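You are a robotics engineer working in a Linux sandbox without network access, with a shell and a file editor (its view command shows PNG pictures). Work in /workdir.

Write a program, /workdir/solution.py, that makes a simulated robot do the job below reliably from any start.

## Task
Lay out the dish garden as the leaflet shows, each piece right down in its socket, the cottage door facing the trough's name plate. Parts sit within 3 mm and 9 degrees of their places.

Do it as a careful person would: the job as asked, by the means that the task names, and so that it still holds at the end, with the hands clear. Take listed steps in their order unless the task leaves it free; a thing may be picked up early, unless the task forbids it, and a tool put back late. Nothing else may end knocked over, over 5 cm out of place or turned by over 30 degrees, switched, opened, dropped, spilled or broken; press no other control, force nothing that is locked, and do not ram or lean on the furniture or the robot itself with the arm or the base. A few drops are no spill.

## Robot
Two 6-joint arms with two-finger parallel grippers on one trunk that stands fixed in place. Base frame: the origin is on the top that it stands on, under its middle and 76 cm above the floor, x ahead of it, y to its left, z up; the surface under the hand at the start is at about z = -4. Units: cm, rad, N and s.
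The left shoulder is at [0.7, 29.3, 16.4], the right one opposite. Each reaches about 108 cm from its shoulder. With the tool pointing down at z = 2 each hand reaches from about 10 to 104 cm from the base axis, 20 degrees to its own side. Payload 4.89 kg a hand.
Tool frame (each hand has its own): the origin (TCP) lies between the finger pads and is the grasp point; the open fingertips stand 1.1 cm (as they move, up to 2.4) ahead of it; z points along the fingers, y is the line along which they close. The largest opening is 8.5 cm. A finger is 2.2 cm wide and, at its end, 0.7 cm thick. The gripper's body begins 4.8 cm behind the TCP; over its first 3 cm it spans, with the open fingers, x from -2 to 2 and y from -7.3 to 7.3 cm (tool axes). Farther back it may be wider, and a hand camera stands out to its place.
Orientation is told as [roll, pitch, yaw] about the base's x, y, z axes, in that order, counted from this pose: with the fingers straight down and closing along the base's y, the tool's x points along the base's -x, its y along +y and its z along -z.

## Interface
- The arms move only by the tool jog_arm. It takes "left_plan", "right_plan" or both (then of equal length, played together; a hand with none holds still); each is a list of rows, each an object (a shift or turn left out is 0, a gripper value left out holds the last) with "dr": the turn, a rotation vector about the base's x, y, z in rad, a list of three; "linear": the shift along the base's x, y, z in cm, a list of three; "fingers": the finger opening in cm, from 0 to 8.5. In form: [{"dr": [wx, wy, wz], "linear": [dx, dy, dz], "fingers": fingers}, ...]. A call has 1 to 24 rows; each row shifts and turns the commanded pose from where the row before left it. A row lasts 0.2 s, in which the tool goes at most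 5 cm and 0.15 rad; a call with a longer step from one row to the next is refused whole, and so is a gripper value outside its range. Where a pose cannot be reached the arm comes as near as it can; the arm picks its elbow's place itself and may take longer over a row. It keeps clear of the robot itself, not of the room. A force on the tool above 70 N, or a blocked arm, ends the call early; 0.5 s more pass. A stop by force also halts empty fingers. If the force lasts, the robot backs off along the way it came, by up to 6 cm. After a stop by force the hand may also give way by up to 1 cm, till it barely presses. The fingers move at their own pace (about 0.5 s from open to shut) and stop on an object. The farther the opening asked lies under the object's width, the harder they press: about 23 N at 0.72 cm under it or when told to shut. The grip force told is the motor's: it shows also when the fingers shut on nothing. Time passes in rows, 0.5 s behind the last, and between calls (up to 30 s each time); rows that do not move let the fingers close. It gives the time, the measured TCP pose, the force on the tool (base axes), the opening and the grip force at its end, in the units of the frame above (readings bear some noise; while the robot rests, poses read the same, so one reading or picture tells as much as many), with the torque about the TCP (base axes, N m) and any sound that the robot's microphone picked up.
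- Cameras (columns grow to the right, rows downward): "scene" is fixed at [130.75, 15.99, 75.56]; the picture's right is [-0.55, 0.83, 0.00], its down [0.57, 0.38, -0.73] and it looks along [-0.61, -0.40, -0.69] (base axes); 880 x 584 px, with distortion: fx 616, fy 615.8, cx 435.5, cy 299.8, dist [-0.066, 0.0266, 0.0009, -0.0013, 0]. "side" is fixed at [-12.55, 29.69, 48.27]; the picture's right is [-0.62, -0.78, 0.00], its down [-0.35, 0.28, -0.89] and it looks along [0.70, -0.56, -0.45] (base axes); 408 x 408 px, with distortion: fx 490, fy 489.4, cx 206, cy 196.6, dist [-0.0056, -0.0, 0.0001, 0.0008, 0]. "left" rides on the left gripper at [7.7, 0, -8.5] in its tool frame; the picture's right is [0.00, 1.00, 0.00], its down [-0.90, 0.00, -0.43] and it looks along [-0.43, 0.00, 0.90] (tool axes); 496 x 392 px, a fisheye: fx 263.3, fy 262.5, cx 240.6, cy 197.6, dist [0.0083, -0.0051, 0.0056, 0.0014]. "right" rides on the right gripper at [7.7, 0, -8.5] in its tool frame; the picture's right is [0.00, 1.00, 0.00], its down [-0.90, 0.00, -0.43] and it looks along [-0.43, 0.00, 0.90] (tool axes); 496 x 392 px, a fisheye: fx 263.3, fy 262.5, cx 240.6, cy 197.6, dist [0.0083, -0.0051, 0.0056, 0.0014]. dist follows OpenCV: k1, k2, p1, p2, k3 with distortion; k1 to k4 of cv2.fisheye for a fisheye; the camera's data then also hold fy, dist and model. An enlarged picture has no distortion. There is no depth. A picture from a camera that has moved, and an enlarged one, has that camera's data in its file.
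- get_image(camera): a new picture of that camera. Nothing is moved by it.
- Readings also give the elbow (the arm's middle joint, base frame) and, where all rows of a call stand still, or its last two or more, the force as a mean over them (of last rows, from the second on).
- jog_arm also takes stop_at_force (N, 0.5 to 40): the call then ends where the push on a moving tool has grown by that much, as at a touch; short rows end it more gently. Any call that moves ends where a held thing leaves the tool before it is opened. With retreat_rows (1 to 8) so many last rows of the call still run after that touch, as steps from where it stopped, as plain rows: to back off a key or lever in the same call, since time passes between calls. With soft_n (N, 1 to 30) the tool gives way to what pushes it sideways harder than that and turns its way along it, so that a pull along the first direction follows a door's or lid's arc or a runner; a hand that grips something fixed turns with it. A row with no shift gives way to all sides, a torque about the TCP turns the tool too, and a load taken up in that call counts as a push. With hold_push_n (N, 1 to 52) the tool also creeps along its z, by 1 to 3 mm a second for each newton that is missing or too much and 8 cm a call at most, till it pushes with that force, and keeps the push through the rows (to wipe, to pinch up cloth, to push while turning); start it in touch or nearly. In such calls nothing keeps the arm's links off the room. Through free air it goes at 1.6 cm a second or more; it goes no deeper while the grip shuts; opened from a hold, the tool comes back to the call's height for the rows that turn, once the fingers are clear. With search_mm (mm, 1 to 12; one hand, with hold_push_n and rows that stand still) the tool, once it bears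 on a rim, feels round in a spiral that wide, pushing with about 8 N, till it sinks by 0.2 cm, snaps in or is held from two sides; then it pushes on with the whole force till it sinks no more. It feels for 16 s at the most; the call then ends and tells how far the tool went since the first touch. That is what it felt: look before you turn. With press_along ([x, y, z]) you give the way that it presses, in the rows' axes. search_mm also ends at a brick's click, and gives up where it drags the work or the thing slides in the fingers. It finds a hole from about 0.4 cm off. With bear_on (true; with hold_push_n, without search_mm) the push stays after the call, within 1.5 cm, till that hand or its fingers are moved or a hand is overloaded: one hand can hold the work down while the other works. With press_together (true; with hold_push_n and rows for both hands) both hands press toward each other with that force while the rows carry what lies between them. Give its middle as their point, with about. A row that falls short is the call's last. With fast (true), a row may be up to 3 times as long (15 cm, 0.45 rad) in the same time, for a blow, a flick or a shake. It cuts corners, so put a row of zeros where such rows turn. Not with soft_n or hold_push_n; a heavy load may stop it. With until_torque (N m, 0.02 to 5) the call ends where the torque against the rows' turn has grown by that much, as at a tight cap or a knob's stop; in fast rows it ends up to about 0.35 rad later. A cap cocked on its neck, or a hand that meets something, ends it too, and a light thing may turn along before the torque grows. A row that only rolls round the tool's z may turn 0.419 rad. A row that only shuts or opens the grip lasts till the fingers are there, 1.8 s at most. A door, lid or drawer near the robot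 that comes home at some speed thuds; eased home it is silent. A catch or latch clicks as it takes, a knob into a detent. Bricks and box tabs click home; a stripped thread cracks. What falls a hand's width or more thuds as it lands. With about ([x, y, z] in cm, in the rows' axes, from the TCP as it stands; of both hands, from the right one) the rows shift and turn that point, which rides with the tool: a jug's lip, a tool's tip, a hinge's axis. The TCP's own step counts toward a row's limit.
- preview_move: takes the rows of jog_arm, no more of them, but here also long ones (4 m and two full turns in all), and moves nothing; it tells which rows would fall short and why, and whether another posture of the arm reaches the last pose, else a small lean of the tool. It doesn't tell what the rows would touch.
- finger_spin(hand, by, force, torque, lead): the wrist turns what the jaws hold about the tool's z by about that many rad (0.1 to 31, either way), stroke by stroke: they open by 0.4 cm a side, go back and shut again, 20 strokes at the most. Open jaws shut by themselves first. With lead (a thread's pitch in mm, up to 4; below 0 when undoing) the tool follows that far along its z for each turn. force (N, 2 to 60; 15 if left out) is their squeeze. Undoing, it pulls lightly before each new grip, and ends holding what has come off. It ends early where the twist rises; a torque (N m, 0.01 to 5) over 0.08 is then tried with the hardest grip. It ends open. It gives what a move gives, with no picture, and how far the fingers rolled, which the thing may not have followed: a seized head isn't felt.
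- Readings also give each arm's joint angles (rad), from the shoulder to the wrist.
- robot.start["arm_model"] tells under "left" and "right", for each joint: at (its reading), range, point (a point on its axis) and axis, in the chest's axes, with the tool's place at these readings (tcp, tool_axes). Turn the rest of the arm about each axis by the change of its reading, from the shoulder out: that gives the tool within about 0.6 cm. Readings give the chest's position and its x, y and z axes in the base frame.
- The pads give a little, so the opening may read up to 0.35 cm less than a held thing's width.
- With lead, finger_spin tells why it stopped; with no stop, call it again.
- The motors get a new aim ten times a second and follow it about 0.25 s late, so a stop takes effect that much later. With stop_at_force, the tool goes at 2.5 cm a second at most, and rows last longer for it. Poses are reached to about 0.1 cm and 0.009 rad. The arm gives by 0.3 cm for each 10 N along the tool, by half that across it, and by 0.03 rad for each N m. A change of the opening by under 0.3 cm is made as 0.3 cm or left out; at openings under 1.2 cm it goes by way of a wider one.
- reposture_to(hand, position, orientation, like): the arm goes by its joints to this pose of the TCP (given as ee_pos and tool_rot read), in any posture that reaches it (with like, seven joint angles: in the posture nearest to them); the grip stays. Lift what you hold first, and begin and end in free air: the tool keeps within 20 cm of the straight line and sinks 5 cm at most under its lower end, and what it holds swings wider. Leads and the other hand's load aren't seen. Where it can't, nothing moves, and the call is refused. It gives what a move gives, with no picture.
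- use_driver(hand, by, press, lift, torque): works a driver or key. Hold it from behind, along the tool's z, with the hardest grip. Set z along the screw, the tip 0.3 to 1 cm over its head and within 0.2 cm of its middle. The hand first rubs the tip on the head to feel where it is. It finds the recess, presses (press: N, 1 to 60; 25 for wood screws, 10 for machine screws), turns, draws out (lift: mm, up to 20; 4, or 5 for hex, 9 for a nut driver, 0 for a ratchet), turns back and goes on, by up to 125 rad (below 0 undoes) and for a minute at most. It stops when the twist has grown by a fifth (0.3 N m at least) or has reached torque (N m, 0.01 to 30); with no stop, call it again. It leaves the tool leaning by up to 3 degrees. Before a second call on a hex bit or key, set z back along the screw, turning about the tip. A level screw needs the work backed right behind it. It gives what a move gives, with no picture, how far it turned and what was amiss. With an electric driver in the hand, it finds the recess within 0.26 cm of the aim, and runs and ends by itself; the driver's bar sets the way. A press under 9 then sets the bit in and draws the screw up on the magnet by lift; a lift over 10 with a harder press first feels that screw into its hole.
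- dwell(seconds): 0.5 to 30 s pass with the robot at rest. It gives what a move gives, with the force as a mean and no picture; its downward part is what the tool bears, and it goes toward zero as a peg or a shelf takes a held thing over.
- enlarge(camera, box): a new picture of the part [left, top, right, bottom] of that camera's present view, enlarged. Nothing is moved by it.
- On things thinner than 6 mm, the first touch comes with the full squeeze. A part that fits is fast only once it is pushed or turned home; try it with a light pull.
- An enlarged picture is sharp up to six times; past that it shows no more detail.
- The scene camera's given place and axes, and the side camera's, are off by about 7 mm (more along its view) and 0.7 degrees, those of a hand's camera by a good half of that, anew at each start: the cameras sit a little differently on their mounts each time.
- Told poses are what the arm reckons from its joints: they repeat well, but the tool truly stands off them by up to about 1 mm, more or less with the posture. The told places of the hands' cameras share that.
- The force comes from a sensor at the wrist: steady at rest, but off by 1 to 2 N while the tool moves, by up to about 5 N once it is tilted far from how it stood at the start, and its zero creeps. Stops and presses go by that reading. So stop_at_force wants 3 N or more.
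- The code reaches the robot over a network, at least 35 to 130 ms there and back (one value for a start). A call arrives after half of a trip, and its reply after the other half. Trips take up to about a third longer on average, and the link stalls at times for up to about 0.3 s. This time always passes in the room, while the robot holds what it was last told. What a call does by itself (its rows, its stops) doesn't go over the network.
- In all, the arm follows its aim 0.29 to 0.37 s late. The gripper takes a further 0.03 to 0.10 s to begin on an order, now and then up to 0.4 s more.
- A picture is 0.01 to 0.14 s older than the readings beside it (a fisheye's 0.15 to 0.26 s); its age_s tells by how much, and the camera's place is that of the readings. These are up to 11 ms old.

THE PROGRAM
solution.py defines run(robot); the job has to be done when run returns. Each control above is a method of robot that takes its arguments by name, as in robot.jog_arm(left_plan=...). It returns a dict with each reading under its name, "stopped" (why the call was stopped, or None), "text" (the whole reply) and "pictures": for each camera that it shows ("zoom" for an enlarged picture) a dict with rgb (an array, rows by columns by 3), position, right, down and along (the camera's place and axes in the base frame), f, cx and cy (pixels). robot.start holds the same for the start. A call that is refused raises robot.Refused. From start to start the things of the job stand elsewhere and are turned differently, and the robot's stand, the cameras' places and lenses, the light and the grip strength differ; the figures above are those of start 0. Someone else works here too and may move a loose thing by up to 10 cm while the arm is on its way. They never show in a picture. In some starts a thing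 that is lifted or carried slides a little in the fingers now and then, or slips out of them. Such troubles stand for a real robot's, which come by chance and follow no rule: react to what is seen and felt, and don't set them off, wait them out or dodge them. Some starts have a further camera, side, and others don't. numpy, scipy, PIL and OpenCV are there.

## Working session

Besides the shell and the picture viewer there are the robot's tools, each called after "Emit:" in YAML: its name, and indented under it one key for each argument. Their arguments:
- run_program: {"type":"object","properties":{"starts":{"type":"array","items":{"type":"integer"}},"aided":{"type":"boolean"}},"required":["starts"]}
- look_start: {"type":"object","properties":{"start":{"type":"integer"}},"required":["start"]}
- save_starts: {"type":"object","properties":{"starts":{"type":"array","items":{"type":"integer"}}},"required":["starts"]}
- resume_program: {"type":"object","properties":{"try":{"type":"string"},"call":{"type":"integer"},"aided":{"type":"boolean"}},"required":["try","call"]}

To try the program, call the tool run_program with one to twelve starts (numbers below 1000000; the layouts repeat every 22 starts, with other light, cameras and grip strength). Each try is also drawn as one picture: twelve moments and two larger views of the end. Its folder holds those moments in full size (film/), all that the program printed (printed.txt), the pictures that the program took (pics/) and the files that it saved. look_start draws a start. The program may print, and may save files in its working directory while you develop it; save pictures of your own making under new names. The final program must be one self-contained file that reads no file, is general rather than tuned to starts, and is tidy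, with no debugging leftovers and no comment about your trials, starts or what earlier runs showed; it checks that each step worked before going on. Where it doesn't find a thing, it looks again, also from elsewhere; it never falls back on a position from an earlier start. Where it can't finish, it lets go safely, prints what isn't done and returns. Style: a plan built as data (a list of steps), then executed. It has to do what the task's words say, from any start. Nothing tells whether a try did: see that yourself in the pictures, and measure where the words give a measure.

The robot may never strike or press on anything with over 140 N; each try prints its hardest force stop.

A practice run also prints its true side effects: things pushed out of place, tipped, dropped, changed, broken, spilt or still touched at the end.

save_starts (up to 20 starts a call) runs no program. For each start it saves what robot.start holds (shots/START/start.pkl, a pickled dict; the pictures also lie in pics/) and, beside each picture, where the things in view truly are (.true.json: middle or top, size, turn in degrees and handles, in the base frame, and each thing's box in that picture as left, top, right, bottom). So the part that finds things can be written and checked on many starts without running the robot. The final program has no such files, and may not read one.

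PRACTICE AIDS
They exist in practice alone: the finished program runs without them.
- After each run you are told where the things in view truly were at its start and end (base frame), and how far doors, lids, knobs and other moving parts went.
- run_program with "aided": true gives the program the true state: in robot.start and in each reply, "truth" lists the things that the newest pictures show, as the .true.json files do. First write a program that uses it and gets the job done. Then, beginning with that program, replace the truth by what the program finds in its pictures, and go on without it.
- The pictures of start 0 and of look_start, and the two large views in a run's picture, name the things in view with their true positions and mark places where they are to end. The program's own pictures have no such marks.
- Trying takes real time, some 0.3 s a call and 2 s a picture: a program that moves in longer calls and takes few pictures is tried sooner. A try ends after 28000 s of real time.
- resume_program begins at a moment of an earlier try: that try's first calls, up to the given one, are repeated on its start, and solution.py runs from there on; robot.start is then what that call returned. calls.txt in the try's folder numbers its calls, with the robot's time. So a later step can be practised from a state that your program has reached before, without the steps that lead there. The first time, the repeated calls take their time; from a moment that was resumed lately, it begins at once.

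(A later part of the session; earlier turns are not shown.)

```bash
cd /workdir && cat src/g_kit.py src/h_bench.py
```

```text
# ---------------------------------------------------------------- the kit

def peg(paint, radius, length, chamfer, at=(0, 0)):
    return lathe(paint, [(radius - chamfer, 0), (radius, 1.6 * chamfer), (radius, length)], at, 16)


def plug_parts(paint, crown):
    return [lathe("soil", [(0.96, 0), (1.2, 0.5)]), lathe(paint, [(1.2, 0.5), (1.2, 2.86)]),
            lathe("leaves", [(0.95, 2.86), *crown], sides=10)]


def toadstool_parts(paint):
    return [peg("stem", 0.35, 1.15, 0.1), lathe("stem", [(0.55, 1.15), (0.45, 2.6)], sides=16),
            lathe(paint, [(1.15, 2.6), (1.25, 3.1), (1.15, 3.5), (0.88, 3.87), (0.45, 4.12), (0.1, 4.19)])]


PARTS = {
    "echeveria": plug_parts("teal", [(1.3, 3.4), (1.2, 4.2), (0.4, 5.0)]),
    "nerve plant": plug_parts("pink", [(1.5, 3.3), (1.4, 4.3), (0.6, 4.8)]),
    "fern": plug_parts("lime", [(1.3, 3.8), (1.2, 5.0), (0.6, 5.5)]),
    "cottage": [
        stack("stone", [(2.05, 1.55, 0), (2.3, 1.8, 0.3), (2.3, 1.8, 1.05)]),
        stack("plaster", [(2.3, 1.8, 1.05), (2.3, 1.8, 4.2)]), stack("recess", [(1.46, 0.96, 4.1), (1.46, 0.96, 4.205)]),
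        cuboid("blue", (0.5, 1.6), (1.7, 1.82), (1.07, 3.23)), cuboid("amber", (-1.72, -0.31), (1.7, 1.82), (2.0, 3.23))],
    "cottage roof": [
        stack("timber", [(1.25, 0.75, 0), (1.4, 0.9, 0.2), (1.4, 0.9, 0.7)]),
        stack("brick", [(2.7, 2.2, 0.7), (2.7, 2.2, 1.5), (2.7, 0, 3.3)]),
        stack("flue", [(0.55, 0.55, 2.75), (0.55, 0.55, 2.856), (0.55, 0, 3.306)], (-1.2, 0))],
    "chimney": [
        stack("stone", [(0.38, 0.38, 0), (0.5, 0.5, 0.2), (0.5, 0.5, 2.0)]), stack("stone", [(0.7, 0.7, 2.0), (0.7, 0.7, 3.4)]),
        lathe("clay", [(0.4, 3.4), (0.4, 3.5)], sides=12)],
    "beehive": [
        peg("soil", 0.5, 1.17, 0.15), lathe("straw", [(1.3, 1.17), (1.25, 1.96), (1.09, 2.76), (0.81, 3.46), (0.37, 4.1)])],
    "bridge": [
        peg("soil", 0.3, 1.7, 0.09, (-2.4, 0)), peg("soil", 0.3, 1.7, 0.09, (2.4, 0)),
        *arch("deck", 3.1, (-0.97, 0.97), (1.4, 1.9), 0.8),
        *arch("rail", 3.1, (0.97, 1.21), (1.4, 3.0), 0.8), *arch("rail", 3.1, (-1.21, -0.97), (1.4, 3.0), 0.8)],
    "well": [
        stack("stone", [(1.1, 1.1, 0), (1.3, 1.3, 0.25), (1.3, 1.3, 0.9)]), lathe("stone", [(1.29, 0.9), (1.29, 2.4)]),
        lathe("water", [(0.9, 2.3), (0.9, 2.405)], sides=16),
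        *[stack("timber", [(0.19, 0.19, 2.4), (0.19, 0.19, 4.0)], (x, 0)) for x in (-1.03, 1.03)],
        stack("timber", [(1.5, 1.3, 4.0), (1.5, 1.3, 4.1), (1.5, 0, 5.3)])],
    "yellow toadstool": toadstool_parts("yellow"),
    "red toadstool": toadstool_parts("red"),
    "fence": [
        *[lathe("white", [(0.3, 0), (0.3, 4.0)], (x, 0), 16) for x in (-2, 2)],
        *[stack("white", [(0.25, 0.22, 1.52), (0.25, 0.22, 3.74)], (x, 0)) for x in (-1.2, -0.4, 0.4, 1.2)],
        *[stack("white", [(2, 0.12, z - 0.17), (2, 0.12, z + 0.17)]) for z in (2.0, 3.1)]],
    "lantern post": [
        peg("stone", 0.5, 1.2, 0.16), lathe("stone", [(1.2, 1.2), (1.2, 1.73), (0.6, 2.12)]),
        lathe("stone", [(0.6, 2.12), (0.6, 3.6)], sides=16), lathe("stone", [(0.35, 3.6), (0.35, 4.1), (0.24, 4.3)], sides=16)],
    "firebox": [
        lathe("stone", [(1.15, 0), (1.15, 1.8)]), lathe("panes", [(1.16, 0.46), (1.16, 1.4)]),
        lathe("stone", [(0.35, 1.8), (0.35, 2.2), (0.24, 2.4)], sides=16), lathe("bore", [(0.43, -0.005), (0.43, 0.1)], sides=16)],
    "lantern roof": [
        lathe("slate", [(1.7, 0), (1.7, 0.8), (0.48, 1.62)]), lathe("slate", [(0.48, 1.62), (0.3, 2.2)], sides=16),
        lathe("bore", [(0.43, -0.005), (0.43, 0.1)], sides=16)],
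}


# Two faces by which a piece can be pinched: the yaw of the closing line from the piece's y, the width
# between them, their half length and heights, and the opening that passes all that is above them.
Pinch = namedtuple("Pinch", "yaw width half zs span")
PLUG_PINCHES = [Pinch(0, 2.4, 0, (0.5, 2.86), 4.5)]
CAP_PINCHES = [Pinch(0, 2.5, 0, (2.8, 3.3), 3.5)]
PINCHES = {
    "echeveria": PLUG_PINCHES, "nerve plant": PLUG_PINCHES, "fern": PLUG_PINCHES,
    "cottage": [Pinch(yaw, 3.6, 2.3, (0.3, 4.2), 4.7) for yaw in (0, 180)]
    + [Pinch(yaw, 4.6, 1.8, (0.3, 4.2), 5.7) for yaw in (90, 270)],
    "cottage roof": [Pinch(yaw, 4.4, 2.7, (0.7, 1.5), 5.5) for yaw in (0, 180)]
    + [Pinch(yaw, 5.4, 1.3, (0.7, 2.3), 6.5) for yaw in (90, 270)],
    "chimney": [Pinch(0, 1.4, 0.7, (2.0, 3.4), 2.5)],
    "beehive": [Pinch(0, 2.6, 0, (1.17, 1.96), 3.6)],
    "bridge": [Pinch(0, 2.42, 1.5, (2.2, 3.6), 3.5), Pinch(90, 6.2, 1.1, (1.4, 3.0), 7.3)],
    "well": [Pinch(0, 2.6, 0, (0.9, 4.1), 3.7), Pinch(90, 3.0, 0.6, (4.0, 4.7), 4.1)],
    "yellow toadstool": CAP_PINCHES, "red toadstool": CAP_PINCHES,
    "fence": [Pinch(0, 0.44, 1.4, (1.5, 3.7), 2.0), Pinch(90, 4.6, 0, (0, 4.0), 5.6), Pinch(90, 4.6, 0, (3.2, 3.6), 5.6)],
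    "lantern post": [Pinch(0, 1.2, 0, (2.12, 3.6), 2.3), Pinch(0, 2.4, 0, (1.2, 1.73), 3.4)],
    "firebox": [Pinch(0, 2.3, 0, (0, 1.8), 3.3)],
    "lantern roof": [Pinch(0, 3.4, 0, (0, 0.8), 4.4)],
}
PAD_HALF, PAD_LENGTH = 1.1, 3.75
Holds = namedtuple("Holds", "pinch tools costs")


def holds_of(body, pinch, step=10):
    """Tool poses, in the piece's frame, in which the pads take that pinch, each with a cost.

    A hold costs more where it is infirm, and where the hand's camera would look along the piece and miss a tilt.
    """
    tip, middle = fingertip(pinch.width), np.array([0, 0, np.mean(pinch.zs)])
    axes = spin(np.outer(np.arange(180, -180, -step) * DEG, Y)) @ TOOL_DOWN
    on_pad = np.array([[x, 0, tip - bite] for x in (-0.6, 0, 0.6) for bite in (-0.4, 0, 0.25, 0.55, 0.9, 1.4)]
                      + [[x, 0, tip - 0.2] for x in (-0.9, 0.9)])
    tools = (pose(middle, axes)[:, None] @ pose(-on_pad)).reshape(-1, 4, 4)
    face = np.array([[x, 0, z] for x in np.linspace(-pinch.half, pinch.half, 15) for z in np.linspace(*pinch.zs, 15)])
    x, _, z = np.moveaxis(carry(inv(tools), face), -1, 0)
    inside = np.clip(np.minimum(PAD_HALF - np.abs(x), PAD_LENGTH / 2 - np.abs(z - tip + PAD_LENGTH / 2)), 0, 0.6)
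    cover, deepest = inside.sum(1) + 1e-9, inside.max(1)
    costs = (1 - cover / cover.max() + 0.4 * np.abs(inside @ face[:, 0]) / cover
             + np.interp(deepest, (0.2, 0.3, 0.6), (2.2, 0.6, 0))
             + np.interp(angle_between(carry(tools, CAMERA_IN_TOOL[:3, 3]) - middle, Z) / DEG, (12, 24), (0.8, 0)))
    tools = pose(rotation=spin(pinch.yaw * DEG * Z)) @ tools
    balls = np.vstack([hand_balls(pinch.width + 0.15)] + [
        chain([x, y, tip + 0.2, 0], [x, y, tip - PAD_LENGTH, 0], 9)
        for x in np.linspace(-1.3, 1.3, 7) for y in np.array([-1, 1]) * (pinch.width / 2 + 0.09)])
    tools, costs = tools[deepest > 0.19], costs[deepest > 0.19]
    free = np.array([np.all(body.distance(carry(tool, balls[:, :3])) > balls[:, 3]) for tool in tools])
    return Holds(pinch, tools[free], costs[free])


def bulk_of(corners):
    """An upright drum or block round these corners, whichever is smaller."""
    low, high = corners.min(0), corners.max(0)
    middle = (low + high)[:2] / 2
    radius = np.linalg.norm(corners[:, :2] - middle, axis=1).max()
    if np.pi * radius ** 2 < np.prod((high - low)[:2]):
        return drum(radius, (low[2], high[2]), middle)
    return block(*zip(low, high))


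class Kind:
    """A sort of piece: its shape, how often it repeats round its upright axis (0: round), and its telltale paint."""

    def __init__(self, name, repeats, mark):
        self.name, self.repeats, self.mark = name, repeats, PAINT_NAMES.index(mark)
        parts = PARTS[name]
        self.shape = Shape(parts, self.mark)
        self.body = Shape([part for part in parts if part.paint != "leaves"])
        self.leafy = len(self.body.parts) < len(parts)
        self.bulk = [bulk_of(part.corners) for part in parts] if len(parts) < 7 else [bulk_of(self.shape.corners)]
        self.same = pose(rotation=spin(np.outer(np.linspace(0, 2 * np.pi, repeats or 24, endpoint=False), Z)))

    @cached_property
    def holds(self):
        return [holds_of(self.body, pinch) for pinch in PINCHES[self.name]]

    @cached_property
    def rests(self):
        """The directions, in its own frame, that can point up while the piece rests on level ground."""
        ups = []
        for shape in (self.body, self.shape):
            planes = ConvexHull(shape.corners).equations
            feet = self.body.middle - (planes[:, :3] @ self.body.middle + planes[:, 3])[:, None] * planes[:, :3]
            ups.append(-planes[(feet @ planes[:, :3].T + planes[:, 3]).max(1) < 0.05, :3])
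        return np.vstack(ups)

    def yaws(self, step):
        return np.arange(0, 360 / self.repeats, step) * DEG if self.repeats else np.zeros(1)

    def upright(self):
        return spin(np.outer(self.yaws(15), Z))

    def look_alikes(self):
        """Turns about its middle after which the piece may look much the same."""
        turns = [np.pi * X] + [np.pi / 2 * Z, np.pi * Y] * (self.repeats in (1, 2))
        return [pose(self.shape.middle, spin(turn)) @ pose(-self.shape.middle) for turn in turns]

    def tumbled(self):
        """Rotations that cover all the ways in which the piece can lie."""
        leans = [spin(heading * Z) @ spin(tilt * DEG * Y) for tilt in (25, 50, 70, 90, 110, 135, 160, 180)
                 for heading in np.linspace(0, 2 * np.pi, int(1.5 + 15 * np.sin(tilt * DEG)), endpoint=False)]
        return (np.array(leans)[:, None] @ spin(np.outer(self.yaws(30), Z))).reshape(-1, 3, 3)


class Lump:
    """Stands in for a piece that is to be pinched just anyhow, between level jaws."""

    def __init__(self, width, height, span, step):
        self.shape = self.body = Shape([lathe("wood", [(width / 2, 0), (width / 2, height)])])
        self.same = pose(rotation=spin(np.outer(np.arange(0, 360, 15) * DEG, Z)))
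        self.holds = [holds_of(self.body, Pinch(0, width, 0, (0.35 * height, 0.55 * height), span), step)]


KINDS = {kind.name: kind for kind in (
    Kind("echeveria", 0, "teal"), Kind("nerve plant", 0, "pink"), Kind("fern", 0, "lime"),
    Kind("cottage", 1, "plaster"), Kind("cottage roof", 1, "brick"), Kind("chimney", 4, "stone"),
    Kind("beehive", 0, "straw"), Kind("bridge", 2, "rail"), Kind("well", 2, "stone"),
    Kind("yellow toadstool", 0, "yellow"), Kind("red toadstool", 0, "red"), Kind("fence", 2, "white"),
    Kind("lantern post", 0, "stone"), Kind("firebox", 0, "stone"), Kind("lantern roof", 0, "slate"),
)}
# ---------------------------------------------------------------- the trough, its board, and what hides them

ROUND_SOCKETS = [(-10.8, -5.6, 1.2), (-6.0, -5.5, 1.2), (2.0, -5.5, 1.2), (-10.6, 0.0, 0.5), (-5.2, 1.2, 0.3),
                 (-0.4, 1.2, 0.3), (11.0, 1.4, 0.35), (-10.1, 5.8, 0.5), (-5.6, 6.2, 0.35),
                 (1.8, 6.6, 0.3), (5.8, 6.6, 0.3), (8.0, 6.6, 0.3), (12.0, 6.6, 0.3)]
SQUARE_SOCKETS = [(8.7, -4.5, 2.31, 1.81), (4.7, 1.7, 1.31, 1.31)]
RING_Z, RING_WIDTH = 0.665, 0.383
# The blocks on the board that the kit came in: middle, half sizes and top.
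HOLDERS = [(-47.25, -12.5, 1.15, 1.15, -1.8), (-39.25, -12.5, 2.0, 2.0, -2.0), (-47.25, 1.9, 3.25, 0.86, -1.8),
           (-39.25, 1.9, 2.86, 0.86, -1.8), (-39.25, -5.2, 2.86, 0.86, -1.8), (-39.25, 9.0, 1.85, 1.85, -2.0),
           (-31.25, 9.0, 0.97, 0.97, -1.8), (-31.25, 1.9, 1.15, 1.15, -1.8), (-31.25, -5.2, 0.97, 0.97, -1.8),
           (20.8, 9.0, 1.15, 1.15, -1.8), (20.8, -5.2, 1.85, 1.85, -2.0), (20.8, -12.5, 1.85, 1.85, -2.0)]
TABLE = block(TABLE_X, TABLE_Y, (-80, TABLE_Z))
BELOW_SOCKETS = block(TROUGH_X, TROUGH_Y, (-9, -0.4))
TRAY = [block(BOARD_X, BOARD_Y, (-9, BOARD_Z)), block(TROUGH_X, TROUGH_Y, (-9, MOSS_Z)),
        *[block((x - 0.35, x + 0.35), TROUGH_Y, (-9, TROUGH_TOP)) for x in (-13.55, 13.55)],
        *[block(TROUGH_X, (y - 0.35, y + 0.35), (-9, TROUGH_TOP)) for y in (-9.05, 9.05)],
        *[block((x - a, x + a), (y - b, y + b), (-9, top)) for x, y, a, b, top in HOLDERS]]


def ring_parts():
    parts = []
    for paint, grown, zs in (("ring", RING_WIDTH, (RING_Z - 0.004, RING_Z)), ("moss", 0, (RING_Z - 0.002, RING_Z + 0.002))):
        parts += [lathe(paint, [(r + grown, z) for z in zs], (x, y), 16 if r < 1 else 24) for x, y, r in ROUND_SOCKETS]
        parts += [stack(paint, [(a + grown, b + grown, z) for z in zs], (x, y)) for x, y, a, b in SQUARE_SOCKETS]
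    return parts


def shape_of(solids, plain):
    signs = np.array([[i, j, k] for i in (-1, 1) for j in (-1, 1) for k in (-1, 1)])
    return Shape([Part("wood", carry(solid.frame, signs * solid.half)) for solid in solids], plain=plain)


def hull_of(balls):
    ways = unit([[i, j, k] for i in (-1, 0, 1) for j in (-1, 0, 1) for k in (-1, 0, 1) if (i + j + k) % 2])
    return Part("wood", (balls[:, None, :3] + 1.15 * balls[:, None, 3:] * ways).reshape(-1, 3))


RINGS = Shape(ring_parts())
TRAY_SHAPE = shape_of(TRAY, True)
SCREENS = [shape_of([FURNITURE["leaflet"], FURNITURE["leaflet stand"]], False), shape_of([FURNITURE["counter"]], True)]
LINK_SHAPES = [Shape([hull_of(balls[k:k + 4]) for k in range(0, len(balls) - 1, 3)]) for balls in LINK_BALLS]


@lru_cache(maxsize=None)
def finger_shape(opening):
    face, tip = opening / 2, fingertip(opening)
    finger = [cuboid("wood", (-1.15, 1.15), (face, face + 0.8), (tip - 3.8, tip)),
              stack("wood", [(0.8, 0.35, tip - 0.4), (0.9, 0.75, tip - 1.6), (0.9, 0.75, tip - 4)], (0, face + 0.8)),
              hull_of(finger_balls(opening)[38:54])]
    return Shape(finger + [Part("wood", part.corners * [1, -1, 1]) for part in finger])


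def arm_blockers(side, q, tool, opening, own_camera):
    """The shapes of an arm; for the camera that rides on it, only its fingers matter."""
    fingers = [(finger_shape(round(opening, 1)), tool)]
    if own_camera:
        return fingers
    links = [(shape, MIRROR[side] @ frame[0]) for shape, frame in zip(LINK_SHAPES, link_frames(q))]
    return fingers + links + [(HAND_SHAPE, tool)]


HAND_SHAPE = Shape([hull_of(BODY_BALLS)])


def within(points, xs, ys, border=0.0):
    return ((np.abs(points[..., 0] - np.mean(xs)) < np.ptp(xs) / 2 + border)
            & (np.abs(points[..., 1] - np.mean(ys)) < np.ptp(ys) / 2 + border))


def impassable(space):
    """The solids that no piece can be inside of."""
    return space.furniture() + placed([TABLE], space.room) + placed([TRAY[0], BELOW_SOCKETS], space.trough)


def ground_under(trough, points):
    """The height of the table, the board or the moss under points."""
    local = carry(inv(trough), points)
    return np.select([within(local, TROUGH_X, TROUGH_Y), within(local, BOARD_X, BOARD_Y)], [MOSS_Z, BOARD_Z], TABLE_Z)


def level_grid(xs, ys, z, cell):
    x, y = np.meshgrid(np.arange(xs[0], xs[1] + 1e-6, cell), np.arange(ys[0], ys[1] + 1e-6, cell))
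    return np.stack([x, y, np.full(x.shape, z)], axis=-1)


def moss_pattern(points):
    """Where, among level points of the trough's frame, moss is to be seen."""
    sockets = [drum(r, (-9, 9), (x, y)) for x, y, r in ROUND_SOCKETS]
    sockets += [block((x - a, x + a), (y - b, y + b), (-9, 9)) for x, y, a, b in SQUARE_SOCKETS]
    rings = np.abs(distance_to(sockets, points, 1.0) - RING_WIDTH / 2) < 0.3
    stream = np.abs(points[..., 0] + 2.8) < 0.8
    return np.float32(within(points, (-13.2, 13.2), (-8.7, 8.7)) & ~rings & ~stream)


def spot_trough(view, middle, span, yaws, cell):
    """The trough's pose that suits a view best within `span` of `middle`, and how well it does."""
    half = 18.0
    points = level_grid(*((at - span - half, at + span + half) for at in middle[:2]), RING_Z, cell)
    pixels = view.project(points)[0]
    moss = likeness(view.colours(view.sample(pixels, cell * view.sharpness(middle))), MOSS)
    moss = np.float32(moss * view.holds(pixels))
    square = level_grid((-half, half), (-half, half), 0, cell)
    best = (-1.0, None)
    for yaw in yaws:
        pattern = moss_pattern(square @ spin(yaw * Z))
        scores = cv2.matchTemplate(moss, pattern, cv2.TM_CCOEFF) / (pattern.var() * pattern.size)
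        _, score, _, (column, row) = cv2.minMaxLoc(scores)
        if score > best[0]:
            best = (score, pose([*(points[row, column, :2] + half), 0], spin(yaw * Z)))
    return best


def yaw_of(frame):
    return np.arctan2(frame[1, 0], frame[0, 0])


def find_trough(view):
    """The trough's pose in a wide view of the table, or None."""
    _, rough = spot_trough(view, np.array([60.0, 0, 0]), 55, np.arange(0, 180, 5) * DEG, 0.5)
    yaws = yaw_of(rough) + (np.arange(-4, 5) + [[0], [180]]).ravel() * DEG
    score, frame = spot_trough(view, rough[:3, 3], 3, yaws, 0.2)
    return frame if score > 0.4 else None


def track_trough(trough, view):
    """The trough's pose in a view of the place where it was, or None."""
    frame, share = level_fit(RINGS, trough, view, 0.02)
    REG.append(("track", round(float(share), 2)))  #DBG
    if share < 0.45:
        rough = spot_trough(view, trough[:3, 3], 12, yaw_of(trough) + np.arange(-30, 31, 1.5) * DEG, 0.25)[1]
        frame, share = level_fit(RINGS, rough, view, 0.02)
    return frame if share > 0.45 else None


def calibrate(trough, views):
    """Sets the mounts and colour casts of the views' cameras by the rings on the moss; gives the trough's pose."""
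    cameras = list({view.camera.name: view.camera for view in views}.values())
    owners = [[camera.name for camera in cameras].index(view.camera.name) for view in views]
    spreads = np.r_[3.0, 3.0, 0.02, np.concatenate([MOUNT_SPREADS[camera.name == "scene"] for camera in cameras]),
                    np.full(3 * len(views), 0.04)]
    seen = []
    for view in views:
        rough = spot_trough(view, trough[:3, 3], 3.5, yaw_of(trough) + np.arange(-1, 2) * DEG, 0.15)[1]
        fit = refine(RINGS, rough, [view], near(rough, 0.7, 0.02), (0.4, 0.2))
        match = match_edges(view, visible_edges(RINGS, fit.frame, view, 0.4), 0.1)
        trust = np.abs(misses(match, fit.frame, fit.shifts[0])) < 0.1
        seen.append((match._replace(weights=match.weights * trust), view.eye))

    def unpack(values):
        mounts = values[3:3 + 6 * len(cameras)].reshape(-1, 6)
        return (nudged(trough, np.r_[values[:2], 0, 0, 0, values[2]]), pose(mounts[:, :3], spin(mounts[:, 3:])),
                values[3 + mounts.size:].reshape(-1, 3))

    def residuals(scaled):
        frame, mounts, shifts = unpack(scaled * spreads)
        return np.concatenate([scaled] + [
            misses(match, eye @ inv(view.told @ mounts[owner]) @ shifted(frame, shift)) * match.weights / EDGE_NOISE
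            for view, owner, shift, (match, eye) in zip(views, owners, shifts, seen)])

    trough, mounts, _ = unpack(least_squares(residuals, np.zeros(len(spreads)), max_nfev=8).x * spreads)
    board = carry(trough, np.vstack([level_grid((-25, 24), (11, 15), BOARD_Z, 0.5).reshape(-1, 3),
                                     level_grid((-22, -16), (-14, 11), BOARD_Z, 0.5).reshape(-1, 3)]))
    for camera, mount in zip(cameras, mounts):
        camera.mount = mount
        samples = np.vstack([view.sample(view.project(board)[0][None])[0][view.shows(board)]
                             for view in views if view.camera is camera])
        if len(samples) > 50:
            camera.cast = np.float32(np.median(colours_of(samples), axis=0) - BOARD_COLOUR)
    return trough


MOUNT_SPREADS = {False: [0.3, 0.3, 0.6, 0.006, 0.006, 0.006], True: [0.6, 0.6, 1.0, 0.012, 0.012, 0.012]}
```

```bash
cd /workdir && cat src/j_moves.py src/k_rig.py src/l_plan.py
```

```text
# ---------------------------------------------------------------- choosing how to take a piece and where to put it

# `take` is the tool's pose at the piece, `put` its pose where the piece is set down. A move's `purpose` is
# to seat the piece, to stage it on the open table for a better hold, or to fetch it there by any pinch.
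Move = namedtuple("Move", "cost side pinch take put postures purpose")
NO_MOVE = Move(np.inf, *[None] * 6)
Reach = namedtuple("Reach", "costs low high")
STAGE_AIMS = [(-14, 25), (-30, 26), (2, 25)]
GOOD_MOVE, STAGING_COST = 4.0, 1.5


def top_of(solid):
    return solid.frame[2, 3] + np.abs(solid.frame[2, :3]) @ solid.half


def tall_solids(pieces):
    return [solid for piece in pieces for solid in placed(piece.kind.bulk, piece.frame) if top_of(solid) > CLUTTER_TOP]


def ceiling_at(space, point):
    """The height above which a hand or its load is free to travel near a point."""
    tops = [top_of(solid) for solid in space.tall if np.linalg.norm((solid.frame[:3, 3] - point)[:2]) < 8]
    return max([CLUTTER_TOP] + tops) + MARGIN + 0.2


def raised(space, tools, balls):
    """Tool poses lifted straight up, till these balls that ride on the tool are free to travel."""
    lowest = (carry(tools, balls[:, :3])[..., 2] - balls[:, 3]).min(-1)
    ceiling = ceiling_at(space, tools.reshape(-1, 4, 4)[0, :3, 3])
    return shifted(tools, np.maximum(ceiling - lowest, 2.0)[..., None] * Z)


def loaded_hand_balls(kind, pinch, grip):
    """The balls of a hand and of the piece that it holds; `grip` is the piece's pose in the tool's frame."""
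    return np.vstack([coarse_hand_balls(pinch.width), [*carry(grip, kind.shape.middle), kind.shape.radius - 0.6]])


def squared(kind, frame):
    """The frame of a round piece turned about its own axis so that its y is level."""
    if kind.repeats or tilt_of(frame) < 0.01:
        return frame
    return frame @ pose(rotation=spin(np.arctan2(frame[2, 1], frame[2, 0]) * Z))


def shortfall(room, least, enough):
    """A cost that is 0 from `enough` on, grows to 1 at `least`, and is infinite below."""
    return np.where(room < least, np.inf, np.clip((enough - room) / (enough - least), 0, 1))


def cheapest(moves):
    return min([NO_MOVE, *moves], key=lambda move: move.cost)


class Planner:
    """Weighs all holds of both hands on a kind of piece, at poses where it is or might be put.

    `shunned` lists the moves that have failed; holds like theirs cost more. At a hold, the arm may give up
    this much of its margin: `spare`.
    """

    def __init__(self, space, kind, others, shunned, spare=MARGIN):
        self.space, self.kind, self.others, self.shunned, self.spare = space, kind, others, shunned, spare
        self.ground = placed([TABLE], space.room) + placed(TRAY, space.trough)
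        self.things = space.furniture() + [
            solid for other in others for drop in (0, 1.5) for solid in placed(other.kind.bulk, shifted(other.frame, -drop * Z))]
        self.known = {}

    def reaches(self, frame):
        """For each pinch and hand, the cost and the joints of every hold in every like position of the piece."""
        key = frame.tobytes()
            self.known[key] = [self._reach(frame, holds) for holds in self.kind.holds]

    def _reach(self, frame, holds):
        tools = (frame @ self.kind.same @ holds.tools[:, None]).reshape(-1, 4, 4)
        middle, pinch = carry(frame, self.kind.body.middle), holds.pinch
        tilts = angle_between(tools[:, :3, 2], -Z)
        sight = unit(carry(tools, CAMERA_IN_TOOL[:3, 3]) - middle)
        costs = np.where(tilts < 75 * DEG, 0.4 * tilts ** 2 + 0.25 * sight[:, 2] ** 2 + np.abs(tools[:, 2, 1]), np.inf)
        high = raised(self.space, tools, coarse_hand_balls(pinch.span))
        clear = ceiling_at(self.space, middle) - carry(frame, self.kind.shape.corners)[:, 2].min()
        high[:, 2, 3] = np.maximum(high[:, 2, 3], tools[:, 2, 3] + clear)
        joints = {side: self._joints(side, tools, high, np.isfinite(costs)) for side in SIDES}
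        costs[np.isnan(joints["left"][0, :, 0]) & np.isnan(joints["right"][0, :, 0])] = np.inf
        corners = np.array([[x, sign * (pinch.width / 2 + y), fingertip(pinch.width), 0]
                            for x in (-PAD_HALF, PAD_HALF) for y in (0, 0.6) for sign in (-1, 1)])
        hand = np.vstack([hand_balls(pinch.span), LINK_BALLS[4]])
        for solids, balls, least, enough in ((self.ground, corners, 0.01, 0.3), (self.ground, hand, 0.12, 0.4),
                                             (self.things, hand, 0.25, 1.2)):
            live = np.flatnonzero(np.isfinite(costs))
            solids = [solid for solid in solids if distance_to([solid], middle, 30.0) < 30]
            gaps = distance_to(solids, carry(tools[live], balls[:, :3]), 6.0) - balls[:, 3]
            costs[live] += 0.7 * shortfall(gaps.min(1), least, enough)
        shape = (len(holds.tools), len(self.kind.same))
        return {side: Reach((costs + self._arm_costs(side, q, np.isfinite(costs))).reshape(shape),
                            *np.nan_to_num(q).reshape(2, *shape, 6)) for side, q in joints.items()}

    @staticmethod
    def _joints(side, low, high, wanted):
        """The joints at the low and the high poses; not a number where the arm can't go from one to the other."""
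        joints = np.full((2, len(low), 6), np.nan)
        (below, low_ok), (above, high_ok) = joints_for(side, low[wanted]), joints_for(side, high[wanted])
        good = low_ok & high_ok & (joint_distance(below, above) < 50) & (np.minimum(wrist_reach(below), wrist_reach(above)) > 9)
        joints[:, np.flatnonzero(wanted)[good]] = below[good], above[good]
        return joints

    def _arm_costs(self, side, joints, wanted):
        costs = np.where(wanted & np.isfinite(joints[0, :, 0]), 0, np.inf)
        for postures, least in zip(joints, (-self.spare, 0)):
            live = np.flatnonzero(np.isfinite(costs))
            if len(live):
                q = postures[live]
                room = self.space.working_room(side, q)
                costs[live] += (0.2 * shortfall(room, least, 3.0) + 1.5 * np.maximum(-room, 0)
                                + 0.3 * shortfall(np.minimum(q - JOINT_LOW, JOINT_HIGH - q).min(1), 0, 0.25))
        return costs

    def hop(self, start, end, purpose):
        """The cheapest move of the piece from one pose to another."""
        best, same = NO_MOVE, self.kind.same
        for holds, here, there in zip(self.kind.holds, self.reaches(start), self.reaches(end)):
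            for side in SIDES:
                first, second, rows = here[side], there[side], np.arange(len(holds.tools))
                taking = first.costs + joint_distance(first.high, self.space.postures[side]) / 300
                for failed in self.shunned:
                    taking += 2.0 * (failed.side == side) * (joint_distance(first.low, failed.postures[1]) < 12)
                i = taking.argmin(1)
                leaving = second.costs + joint_distance(second.high, first.high[rows, i][:, None]) / 300
                j = leaving.argmin(1)
                costs = holds.costs + taking[rows, i] + leaving[rows, j]
                for k in np.argsort(costs)[:8]:
                    if costs[k] < best.cost:
                        postures = np.array([first.high[k, i[k]], first.low[k, i[k]], second.high[k, j[k]], second.low[k, j[k]]])
                        move = Move(costs[k] + self._detour(side, postures), side, holds.pinch,
                                    start @ same[i[k]] @ holds.tools[k], end @ same[j[k]] @ holds.tools[k], postures, purpose)
                        best = cheapest([best, move])
        return best

    def _detour(self, side, postures):
        """A cost for the way from taking to putting, by how far the straight move would cut into the furniture."""
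        return np.clip(-self.space.link_room(side, np.linspace(postures[0], postures[2], 9)).min() / 7, 0, 1.5)

    @cached_property
    def stage_spots(self):
        """Free spots on the open table, where a piece can be set down to be taken anew."""
        offsets = level_grid((-6, 6), (-2, 8), 0, 2.0).reshape(-1, 3)
        grids = [carry(self.space.room, offsets + [*aim, TABLE_Z]) for aim in STAGE_AIMS]
        return [grid[np.argmax(distance_to(self.things, grid + 1.5 * Z, 8.0) - 0.05 * np.linalg.norm(offsets, axis=1))]
                for grid in grids]

    def stagings(self, spot, upright):
        """Poses in which the piece stands, or lies, at a spot."""
        if upright:
            turns = spin(np.outer(np.arange(0, 180, 45) * DEG if self.kind.repeats else [0], Z))
        else:
            sides = spin(np.pi / 2 * Y) @ spin(np.outer([0, np.pi / 2] if self.kind.repeats in (1, 2) else [0], Z))
            turns = (spin(np.outer(np.arange(0, 360, 45) * DEG, Z))[:, None] @ sides).reshape(-1, 3, 3)
        return [pose(spot - (self.kind.body.corners @ turn[2]).min() * Z, turn) for turn in turns]

    def way(self, start, goal, lying=True):
        """The first move of the cheapest way to the goal, by way of lying and standing on the open table if need be."""
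        best = self.hop(start, goal, "seat")
        for upright in (True, False)[:1 + lying]:
            for spot in self.stage_spots:
                if best.cost < (GOOD_MOVE if best.purpose == "seat" else 2 * GOOD_MOVE + STAGING_COST):
                    return best
                for stage in self.stagings(spot, upright):
                    move = self.hop(start, stage, "stage")
                    if move.cost < best.cost:
                        onward = self.hop(stage, goal, "seat") if upright else self.way(stage, goal, False)
                        best = cheapest([best, move._replace(cost=move.cost + STAGING_COST + onward.cost)])
        return best

    def fetch(self, frame):
        """A move that pinches the piece from any side, however it lies, and takes it to the open table."""
        corners = carry(frame, self.kind.body.corners)
        middle = np.array([*carry(frame, self.kind.body.middle)[:2], corners[:, 2].min()])
        spread = np.linalg.norm(carry(frame, self.kind.shape.corners)[:, :2] - middle[:2], axis=1).max()
        bare = copy(self.space)
        bare.clutter = TABLE
        bare.tall = self.ground[1:] + [solid for other in self.others for solid in placed(other.kind.bulk, other.frame)]
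        for step, spare in ((10, MARGIN), (2.5, MARGIN + 0.3)):
            lump = Lump(np.ptp(self.kind.body.corners, axis=0).min(), np.ptp(corners[:, 2]), min(2 * spread + 0.6, WIDEST), step)
            planner = Planner(bare, lump, self.others, self.shunned, spare)
            move = cheapest(planner.hop(pose(middle, spin(turn * DEG * Z)), pose(self.stage_spots[0]), "fetch")
                            for turn in np.arange(0, 15, min(step, 5)))
            if move.side:
                break
        return move

    def toward(self, frame, goal):
        move = self.way(squared(self.kind, frame), goal)
        for turn in (5, 10):
            if move.cost > 2 * GOOD_MOVE + STAGING_COST and not self.kind.repeats and tilt_of(frame) < 0.1:
                move = cheapest([move, self.way(frame @ pose(rotation=spin(turn * DEG * Z)), goal, False)])
        return move if move.side else self.fetch(frame)

    def aside(self, frame):
        """A move that takes the piece to the open table as it is."""
        lowest = (self.kind.body.corners @ frame[2, :3]).min()
        move = cheapest(self.hop(frame, pose(spot - lowest * Z, frame[:3, :3]), "stage") for spot in self.stage_spots)
        return move if move.side else self.fetch(frame)

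    def has_room(self, side, tool, opening):
        """Whether the hand can be at this pose, or all but."""
        q, reachable = joints_for(side, tool)
        balls = hand_balls(opening)
        gaps = distance_to(self.ground + self.things, carry(tool, balls[:, :3])) - balls[:, 3]
        return reachable[0] and gaps.min() > -0.35 and self.space.link_room(side, q)[0] > -MARGIN - 0.3

    def parking(self, side, tool):
        """The nearest posture from which the tool, leaning as it does, can come down on a free spot of the table."""
        tools = np.array([pose([*spot[:2], tool[2, 3]], spin(yaw * DEG * Z) @ tool[:3, :3])
                          for spot in self.stage_spots for yaw in range(0, 360, 20)])
        low = tools.copy()
        low[:, 2, 3] = TABLE_Z + 2
        joints = self._joints(side, low, tools, np.full(len(tools), True))
        costs = self._arm_costs(side, joints, True) + joint_distance(np.nan_to_num(joints[1]), self.space.postures[side]) / 300
        if np.isinf(costs.min()):
            raise Setback("no free spot is in reach")
        return joints[1, costs.argmin()]

    def is_passable(self, move, frame):
        """Whether the arm finds its ways for a move, with the other arm at rest."""
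        space, side = copy(self.space), move.side
        space.postures = {**RESTS, side: self.space.postures[side]}
        space.riding = {**self.space.riding, side: coarse_hand_balls(move.pinch.span)}
        if not space.route(side, move.postures[0], 80):
            return False
        space.postures[side], space.loaded = move.postures[0], side
        space.riding[side] = loaded_hand_balls(self.kind, move.pinch, inv(move.take) @ frame)
        return bool(space.route(side, move.postures[2], 80))

    def best(self, frame, goal=None):
        """The best passable move toward a goal, or just out of the way."""
        for _ in range(6):
            move = self.aside(frame) if goal is None else self.toward(frame, goal)
            if not move.side or self.is_passable(move, frame):
                return move
            self.shunned.append(move)
        return NO_MOVE
# ---------------------------------------------------------------- moving and looking

ROW_SHIFT, ROW_TURN, CALL_ROWS = 4.6, 0.135, 24
STILL = {"linear": [0, 0, 0]}


def steps_between(tools):
    """For each step from one pose to the next, the share of a row's limits that it takes."""
    turns = turn_of(tools[1:, :3, :3] @ np.swapaxes(tools[:-1, :3, :3], 1, 2))
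    shifts = np.diff(tools[:, :3, 3], axis=0)
    return np.maximum(np.linalg.norm(shifts, axis=1) / ROW_SHIFT, np.linalg.norm(turns, axis=1) / ROW_TURN)


class Rig:
    """The robot's controls, in terms of poses, joint paths and views."""

    def __init__(self, robot):
        self.robot, self.space = robot, Space()
        self.cameras = {name: Camera(name) for name in robot.start["pictures"]}
        self.take(robot.start)

    def take(self, reading):
        self.reading = reading
        for side in SIDES:
            self.space.postures[side] = np.delete(reading[side + "_joint angles"], 2)

    def tool(self, side):
        axes = Rotation.from_euler("xyz", self.reading[side + "_tool_rot"]).as_matrix()
        return pose(self.reading[side + "_ee_pos"], axes @ TOOL_DOWN)

    def opening(self, side):
        return self.reading[side + "_opening"]

    def jog(self, side, rows, **options):
        """Plays rows; tells whether they ran to their end."""
        try:
            self.take(self.robot.jog_arm(**{side + "_plan": rows}, **options))
        except self.robot.Refused as refusal:
            raise Setback(f"a move was refused: {refusal}") from None
        if any("out of reach" in key for key in self.reading):
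            raise Setback("a pose was out of reach")
        if "left the tool" in (self.reading["stopped"] or ""):
            raise Setback("it slipped out of the fingers")
        return not self.reading["stopped"]

    def play(self, side, tools, opening=None, **options):
        """Goes through these poses, a row each, and settles; tells whether it got to the end."""
        tools = np.concatenate([tools, tools[-1:]])
        for first in range(0, len(tools), CALL_ROWS):
            batch = [self.tool(side), *tools[first:first + CALL_ROWS]]
            rows = [{"linear": (b[:3, 3] - a[:3, 3]).tolist(), "dr": turn_of(b[:3, :3] @ a[:3, :3].T).tolist()}
                    for a, b in zip(batch, batch[1:])]
            if opening is not None:
                rows[0]["fingers"] = float(opening)
            if not self.jog(side, rows, **options):
                return False
        return True

    def line(self, side, goal, pace):
        start = self.tool(side)
        distance, angle = apart(start, goal)
        count = int(max(distance / pace, angle / min(ROW_TURN, pace / 12))) + 1
        return between(start, goal, np.arange(1, count + 1) / count)

    def glide(self, side, goal, pace=2.0):
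        """Goes straight to a pose, by `pace` cm a row."""
        if not self.play(side, self.line(side, goal, pace)):
            raise Setback(self.reading["stopped"])

    def feel(self, side, goal, pace, force):
        """Goes straight toward a pose, till the tool is pushed by that force; tells whether it got there."""
        return self.play(side, self.line(side, goal, pace), stop_at_force=force)

    def grip(self, side, opening):
        self.jog(side, [{"fingers": float(np.clip(opening, 0, WIDEST))}, STILL])

    def follow(self, side, path, opening=None):
        """Follows a joint path, more slowly with a load and where there is little room."""
        tools = []
        for a, b in zip(path, path[1:]):
            q = np.linspace(a, b, 2 + int(joint_distance(a, b) / 0.5))
            pace = np.clip(0.4 + self.space.travel_room(side, q[1:]) / 4, 0.4, 0.6 if side == self.space.loaded else 1)
            rows = np.r_[0, np.cumsum(steps_between(tool_at(side, q)) / pace)]
            shares = np.interp(np.linspace(0, rows[-1], 2 + int(rows[-1]))[1:], rows, np.linspace(0, 1, len(q)))
            tools += list(tool_at(side, a + np.r_[shares, 1][:, None] * (b - a)))
        if not self.play(side, np.array(tools[:-1]), opening):
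            raise Setback(self.reading["stopped"])

    def raw_pixels(self, name, points):
        """Where points lie in a camera's own, distorted picture."""
        lens = self.robot.start["pictures"][name]
        told = self.tool(name) @ CAMERA_IN_TOOL if name in SIDES else View.of(self.cameras[name], lens).told
        local = carry(inv(told @ self.cameras[name].mount), points)
        angle = angle_between(local, Z)[..., None]
        square = np.tan(np.minimum(angle, 1.0)) ** 2
        out = angle if name in SIDES else np.sqrt(square) * (1 + lens["dist"][0] * square + lens["dist"][1] * square ** 2)
        return unit(local[..., :2]) * out * lens["f"] + [lens["cx"], lens["cy"]]

    def look(self, name, points=None):
        """An enlarged view of these points, or of all that the camera sees; None where they are out of its sight."""
        size = np.array(self.robot.start["pictures"][name]["rgb"].shape[1::-1])
        low, high = np.zeros(2), size - 1
        if points is not None:
            pixels = self.raw_pixels(name, points)
            middle, half = (pixels.max(0) + pixels.min(0)) / 2, np.maximum(np.ptp(pixels, axis=0), size.max() / 6) / 2
            low, high = np.maximum(middle - half, low), np.minimum(middle + half, high)
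            if np.any(high - low < np.minimum(half, size / 2)):
                return None
        picture = self.robot.enlarge(camera=name, box=[int(edge) for edge in (*low, *high)])["pictures"]["zoom"]
        blockers = [(TRAY_SHAPE, self.space.trough)] + [(screen, self.space.room) for screen in SCREENS]
        for side in SIDES:
            blockers += arm_blockers(side, self.space.postures[side], self.tool(side), self.opening(side), side == name)
        return View.of(self.cameras[name], picture, blockers)
# ---------------------------------------------------------------- the leaflet

# The leaflet's steps, in its order. A step seats a piece on the trough or on another piece: where its foot comes
# to be, in the frame of what it goes on, and how deep it goes in. No piece is turned against the trough, whose y
# points to the name plate, as the cottage's y does to its door.
Step = namedtuple("Step", "piece on foot depth")
LEAFLET = [
    Step("echeveria", "trough", (-10.8, -5.6, -0.6), 1.2),
    Step("nerve plant", "trough", (-6.0, -5.5, -0.6), 1.2),
    Step("fern", "trough", (2.0, -5.5, -0.6), 1.2),
    Step("cottage", "trough", (8.7, -4.5, -0.2), 0.8),
    Step("cottage roof", "cottage", (0, 0, 3.5), 0.7),
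    Step("chimney", "cottage roof", (-1.2, 0, 1.7), 1.6),
    Step("beehive", "trough", (-10.6, 0, -0.6), 1.2),
    Step("bridge", "trough", (-2.8, 1.2, -0.6), 1.2),
    Step("well", "trough", (4.7, 1.7, -0.2), 0.8),
    Step("yellow toadstool", "trough", (-5.6, 6.2, -0.6), 1.2),
    Step("red toadstool", "trough", (11.0, 1.4, -0.6), 1.2),
    Step("fence", "trough", (3.8, 6.6, -0.6), 1.2),
    Step("fence", "trough", (10.0, 6.6, -0.6), 1.2),
    Step("lantern post", "trough", (-10.1, 5.8, -0.6), 1.2),
    Step("firebox", "lantern post", (0, 0, 3.6), 0.7),
    Step("lantern roof", "firebox", (0, 0, 1.8), 0.6),
]
```

```bash
cd /workdir && cat src/m_scout.py
```

```text
# ---------------------------------------------------------------- getting about and looking round

# Sights are (azimuth, elevation) in degrees, from the thing looked at to the camera.
TROUGH_SIGHTS = {"left": [(150, 80), (90, 50), (180, 50), (30, 60)], "right": [(150, 45), (90, 55), (0, 70), (180, 80)]}
SURVEY_SIGHTS = [(120, 55), (200, 55)]
STUDY_SIGHTS = [(0, 70), (50, 35), (-50, 35), (120, 40), (-120, 40), (180, 55)]
SURVEY_SPOTS = [(-46, -19), (-52, -3), (-48, 15), (-30, -9), (-28, 14), (-8, 17), (0, -3), (12, 17), (26, 10), (26, -7),
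                (19, -19), (-45, 32), (-20, 32), (5, 32), (25, 32), (-46, -31), (22, -31)]


class Scout:
    """Moves the arms, one at a time, and keeps track of the trough and the pieces."""

    def __init__(self, robot):
        self.rig = Rig(robot)
        self.space = self.rig.space
        self.pieces = [Piece(KINDS[step.piece], step) for step in LEAFLET]
        self.side, self.held = "left", None

    def others(self, but=None):
        return [piece for piece in self.pieces if piece.frame is not None and piece is not but and piece is not self.held]

    def mind_pieces(self):
        self.space.tall = tall_solids(self.others())

    def go(self, posture, opening=None, effort=400):
        """Takes the working arm round all obstacles to a posture."""
        self.mind_pieces()
        path = self.space.route(self.side, posture, effort)
        if not path:
            raise Setback(f"the {self.side} arm found no way")
        self.rig.follow(self.side, path, opening)

    def rest(self):
        self.go(RESTS[self.side])

    def use(self, side):
        """Makes this the working arm; the other one goes to rest."""
        if side != self.side:
            self.rest()
            self.side = side

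    def unfold(self):
        """Brings the right elbow forward under the wall bracket."""
        lift = self.space.postures["right"][1]
        for first in np.argsort(np.abs(ELBOW_GATE[:, 1] - lift)) if lift < -0.08 else ():
            if path := self.space.route("right", ELBOW_GATE[first], effort=30):
                return self.rig.follow("right", path + list(ELBOW_GATE[first + 1:]))

    def look(self, name, spot, radius):
        """A list with a camera's view of a spot; empty where the spot is out of its sight."""
        view = self.rig.look(name, around(spot, radius))
        return [view] if view else []

    def look_from(self, spot, radius, sight, distance, sides=None):
        """A list with a hand camera's view of a spot from about that sight; empty where no arm gets there."""
        self.mind_pieces()
        for side in sides or (self.side, mate_of(self.side)):
            for posture in islice(viewing_postures(self.space, side, spot, direction(*sight), distance), 3):
                with suppress(Setback):
                    self.use(side)
                    self.go(posture, effort=100)
                    return self.look(side, spot, radius)
        return []

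    def look_round(self, spot, radius, count, skip=0):
        """Close views of a spot from several sides, turned away from the leaflet."""
        x, y, _ = spot - carry(self.space.room, FURNITURE["leaflet stand"].frame[:3, 3])
        sights = [(np.arctan2(y, x) / DEG + azimuth, elevation) for azimuth, elevation in STUDY_SIGHTS[skip:]]
        return list(islice((view for sight in sights for view in self.look_from(spot, radius, sight, 22)), count))

    def look_across(self, spot, radius, axis, views):
        """A view across an axis through a spot, which tells one end from the other, unless these views have one."""
        def slant(way):
            return abs(unit(way) @ axis)

        if min(slant(view.eye[:3, 3] - spot) for view in views) < 0.3:
            return []
        sights = sorted(((azimuth, 25) for azimuth in range(0, 360, 45)), key=lambda sight: slant(direction(*sight)))
        return next(filter(None, (self.look_from(spot, radius, sight, 22) for sight in sights[:4])), [])

    def look_over_table(self):
        """Enlarged scene views that together cover the table."""
        tiles = [[[x + a, y, z] for a in (-18, 18) for y in (-26, 22) for z in (-4, 3)] for x in (-45, -17, 14)]
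        return [view for tile in tiles if (view := self.rig.look("scene", carry(self.space.room, tile)))]

    def unhidden(self, views, piece):
        """The views, minding that the other pieces may hide this one."""
        return [view.behind(in_the_way(self.others(piece))) for view in views]

    def find_the_trough(self):
        """Finds the trough, and by its rings how the cameras sit."""
        sightings = (find_trough(replace(self.rig.look(name), blockers=[])) for name in ["scene", *self.rig.cameras])
        trough = next((trough for trough in sightings if trough is not None), None)
        if trough is None:
            raise Setback("the trough is nowhere in sight")
        self.space.room[:] = self.space.trough[:] = trough
        views = []
        for side in ("left", "right"):
            self.use(side)
            if side == "right":
                self.unfold()
            for sight in TROUGH_SIGHTS[side]:
                views += self.look_from(trough[:3, 3], 16, sight, 32, [side])
            self.rest()
            if side == "left":
                views += self.look("scene", trough[:3, 3], 18)
            self.space.room[:] = self.space.trough[:] = trough = calibrate(trough, views)
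            note("trough", trough[:3, 3], yaw_of(trough), len(views), [c.mount[:3, 3] for c in self.rig.cameras.values()])  #DBG

    def watch_trough(self):
        """Sees whether the trough has slid, with all that it and its board bear; gives the views of it."""
        before = self.space.trough.copy()
        views = self.look("scene", before[:3, 3], 17)
        for view in views:
            now = track_trough(before, view.behind(in_the_way(self.pieces)))
            if now is not None and np.dot(apart(before, now), (1, TROUGH_X[1])) > 0.15:
                note("SLID", (now - before)[:3, 3], yaw_of(now) - yaw_of(before))  #DBG
                for piece in self.others():
                    if ground_under(before, piece.middle) > TABLE_Z:
                        piece.frame = now @ inv(before) @ piece.frame
                self.space.trough[:] = now
        return views

    def lookouts(self, last_seen):
        """Yields new views of the table, each time with older ones that may help; first round the spot last seen."""
        spots = list(carry(self.space.room, [[*spot, TABLE_Z + 2] for spot in SURVEY_SPOTS]))
        if last_seen is not None:
            spots.sort(key=lambda spot: np.linalg.norm(spot - last_seen))
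            yield self.look_from(last_seen, 14, (120, 70), 32), self.look("scene", last_seen, 14)
        for sight in SURVEY_SIGHTS:
            self.rest()
            self.watch_trough()
            wide = self.look_over_table()
            yield wide, []
            for spot in spots:
                yield self.look_from(spot, 14, sight, 32), wide

    def find(self, wanted):
        """Looks round till the places of these pieces are known, or there is nowhere left to look."""
        for new, older in self.lookouts(wanted[0].last_seen):
            discover(self.pieces, new, older, self.space)
            while unsure := next((piece for piece in self.others() if piece.quality < SURE and not piece.studied), None):
                self.study(unsure)
                if unsure.frame is None:
                    discover(self.pieces, new, older, self.space)
            if all(piece.frame is not None for piece in wanted):
                return

    def find_the_pieces(self):
        self.find(self.pieces)

    def study(self, piece):
        """Looks at a piece from several sides, to tell how it lies; forgets its place if it isn't there."""
        spot, radius = piece.middle, piece.kind.shape.radius + 3.5
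        views = self.look_round(spot, radius, 2) + self.look("scene", spot, radius)
        search = views and Search(piece.kind, self.unhidden(views, piece), spot, 2.6, self.space)
        finding = best_of([search.standing(), search.tumbled(), search.around(piece.frame)] if search else [])
        if finding.quality > POSSIBLE and not finding.standing:
            spot = carry(finding.frame, piece.kind.shape.middle)
            if profile := self.look_across(spot, radius, finding.frame[:3, 2], views):
                views += profile
                search = Search(piece.kind, self.unhidden(views, piece), spot, 1.6, self.space)
                finding = best_of([search.standing(), search.tumbled(6), search.around(finding.frame)])
        note("study", piece, finding, views=self.unhidden(views, piece))  #DBG
        if finding.quality > LIKELY:
            piece.found(finding, studied=True)
        else:
            piece.rejected.append((spot, finding))
            piece.lost(spot)
            discover(self.pieces, views, [], self.space)

    def locate(self, piece):
        """Makes sure that a piece's pose is known well enough to choose a hold; tells whether it is."""
        for _ in range(5):
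            if piece.frame is None:
                self.find([piece])
            if piece.frame is None:
                likeliest = best_of(finding for _, finding in piece.rejected)
                if likeliest.quality < POSSIBLE:
                    return False
                piece.rejected.clear()
                piece.found(likeliest, studied=True)
            if piece.standing or piece.studied:
                return True
            self.study(piece)
        return False

    def confirm(self, piece):
        """Measures a piece anew from the hand that is about to take it; tells whether it is still as it seemed."""
        shape = piece.kind.shape
        views = self.unhidden([view for name in (self.side, "scene") for view in self.look(name, piece.middle, shape.radius + 2)], piece)
        if not views:
            return piece.studied
        if piece.studied:
            prior = (standing_on(piece.frame[2, 3], piece.frame) if piece.standing
                     else near(piece.frame, 0.2, 0.04, about=shape.middle))
            fit = refine(shape, piece.frame, views, prior, (0.35, 0.2, 0.12))
            finding = Finding(quality(shape, fit, views), fit.frame, piece.standing)
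            good = finding.quality > max(0.7 * piece.quality, POSSIBLE)
        else:
            finding = Search(piece.kind, views, piece.middle, 1.4, self.space).upright_or_leaning()
            good = finding.standing and finding.quality > 0.68
        note("confirm", piece, finding, good, views=views)  #DBG
        if good:
            piece.frame = finding.frame
        else:
            piece.standing = piece.studied = False
        return good
```

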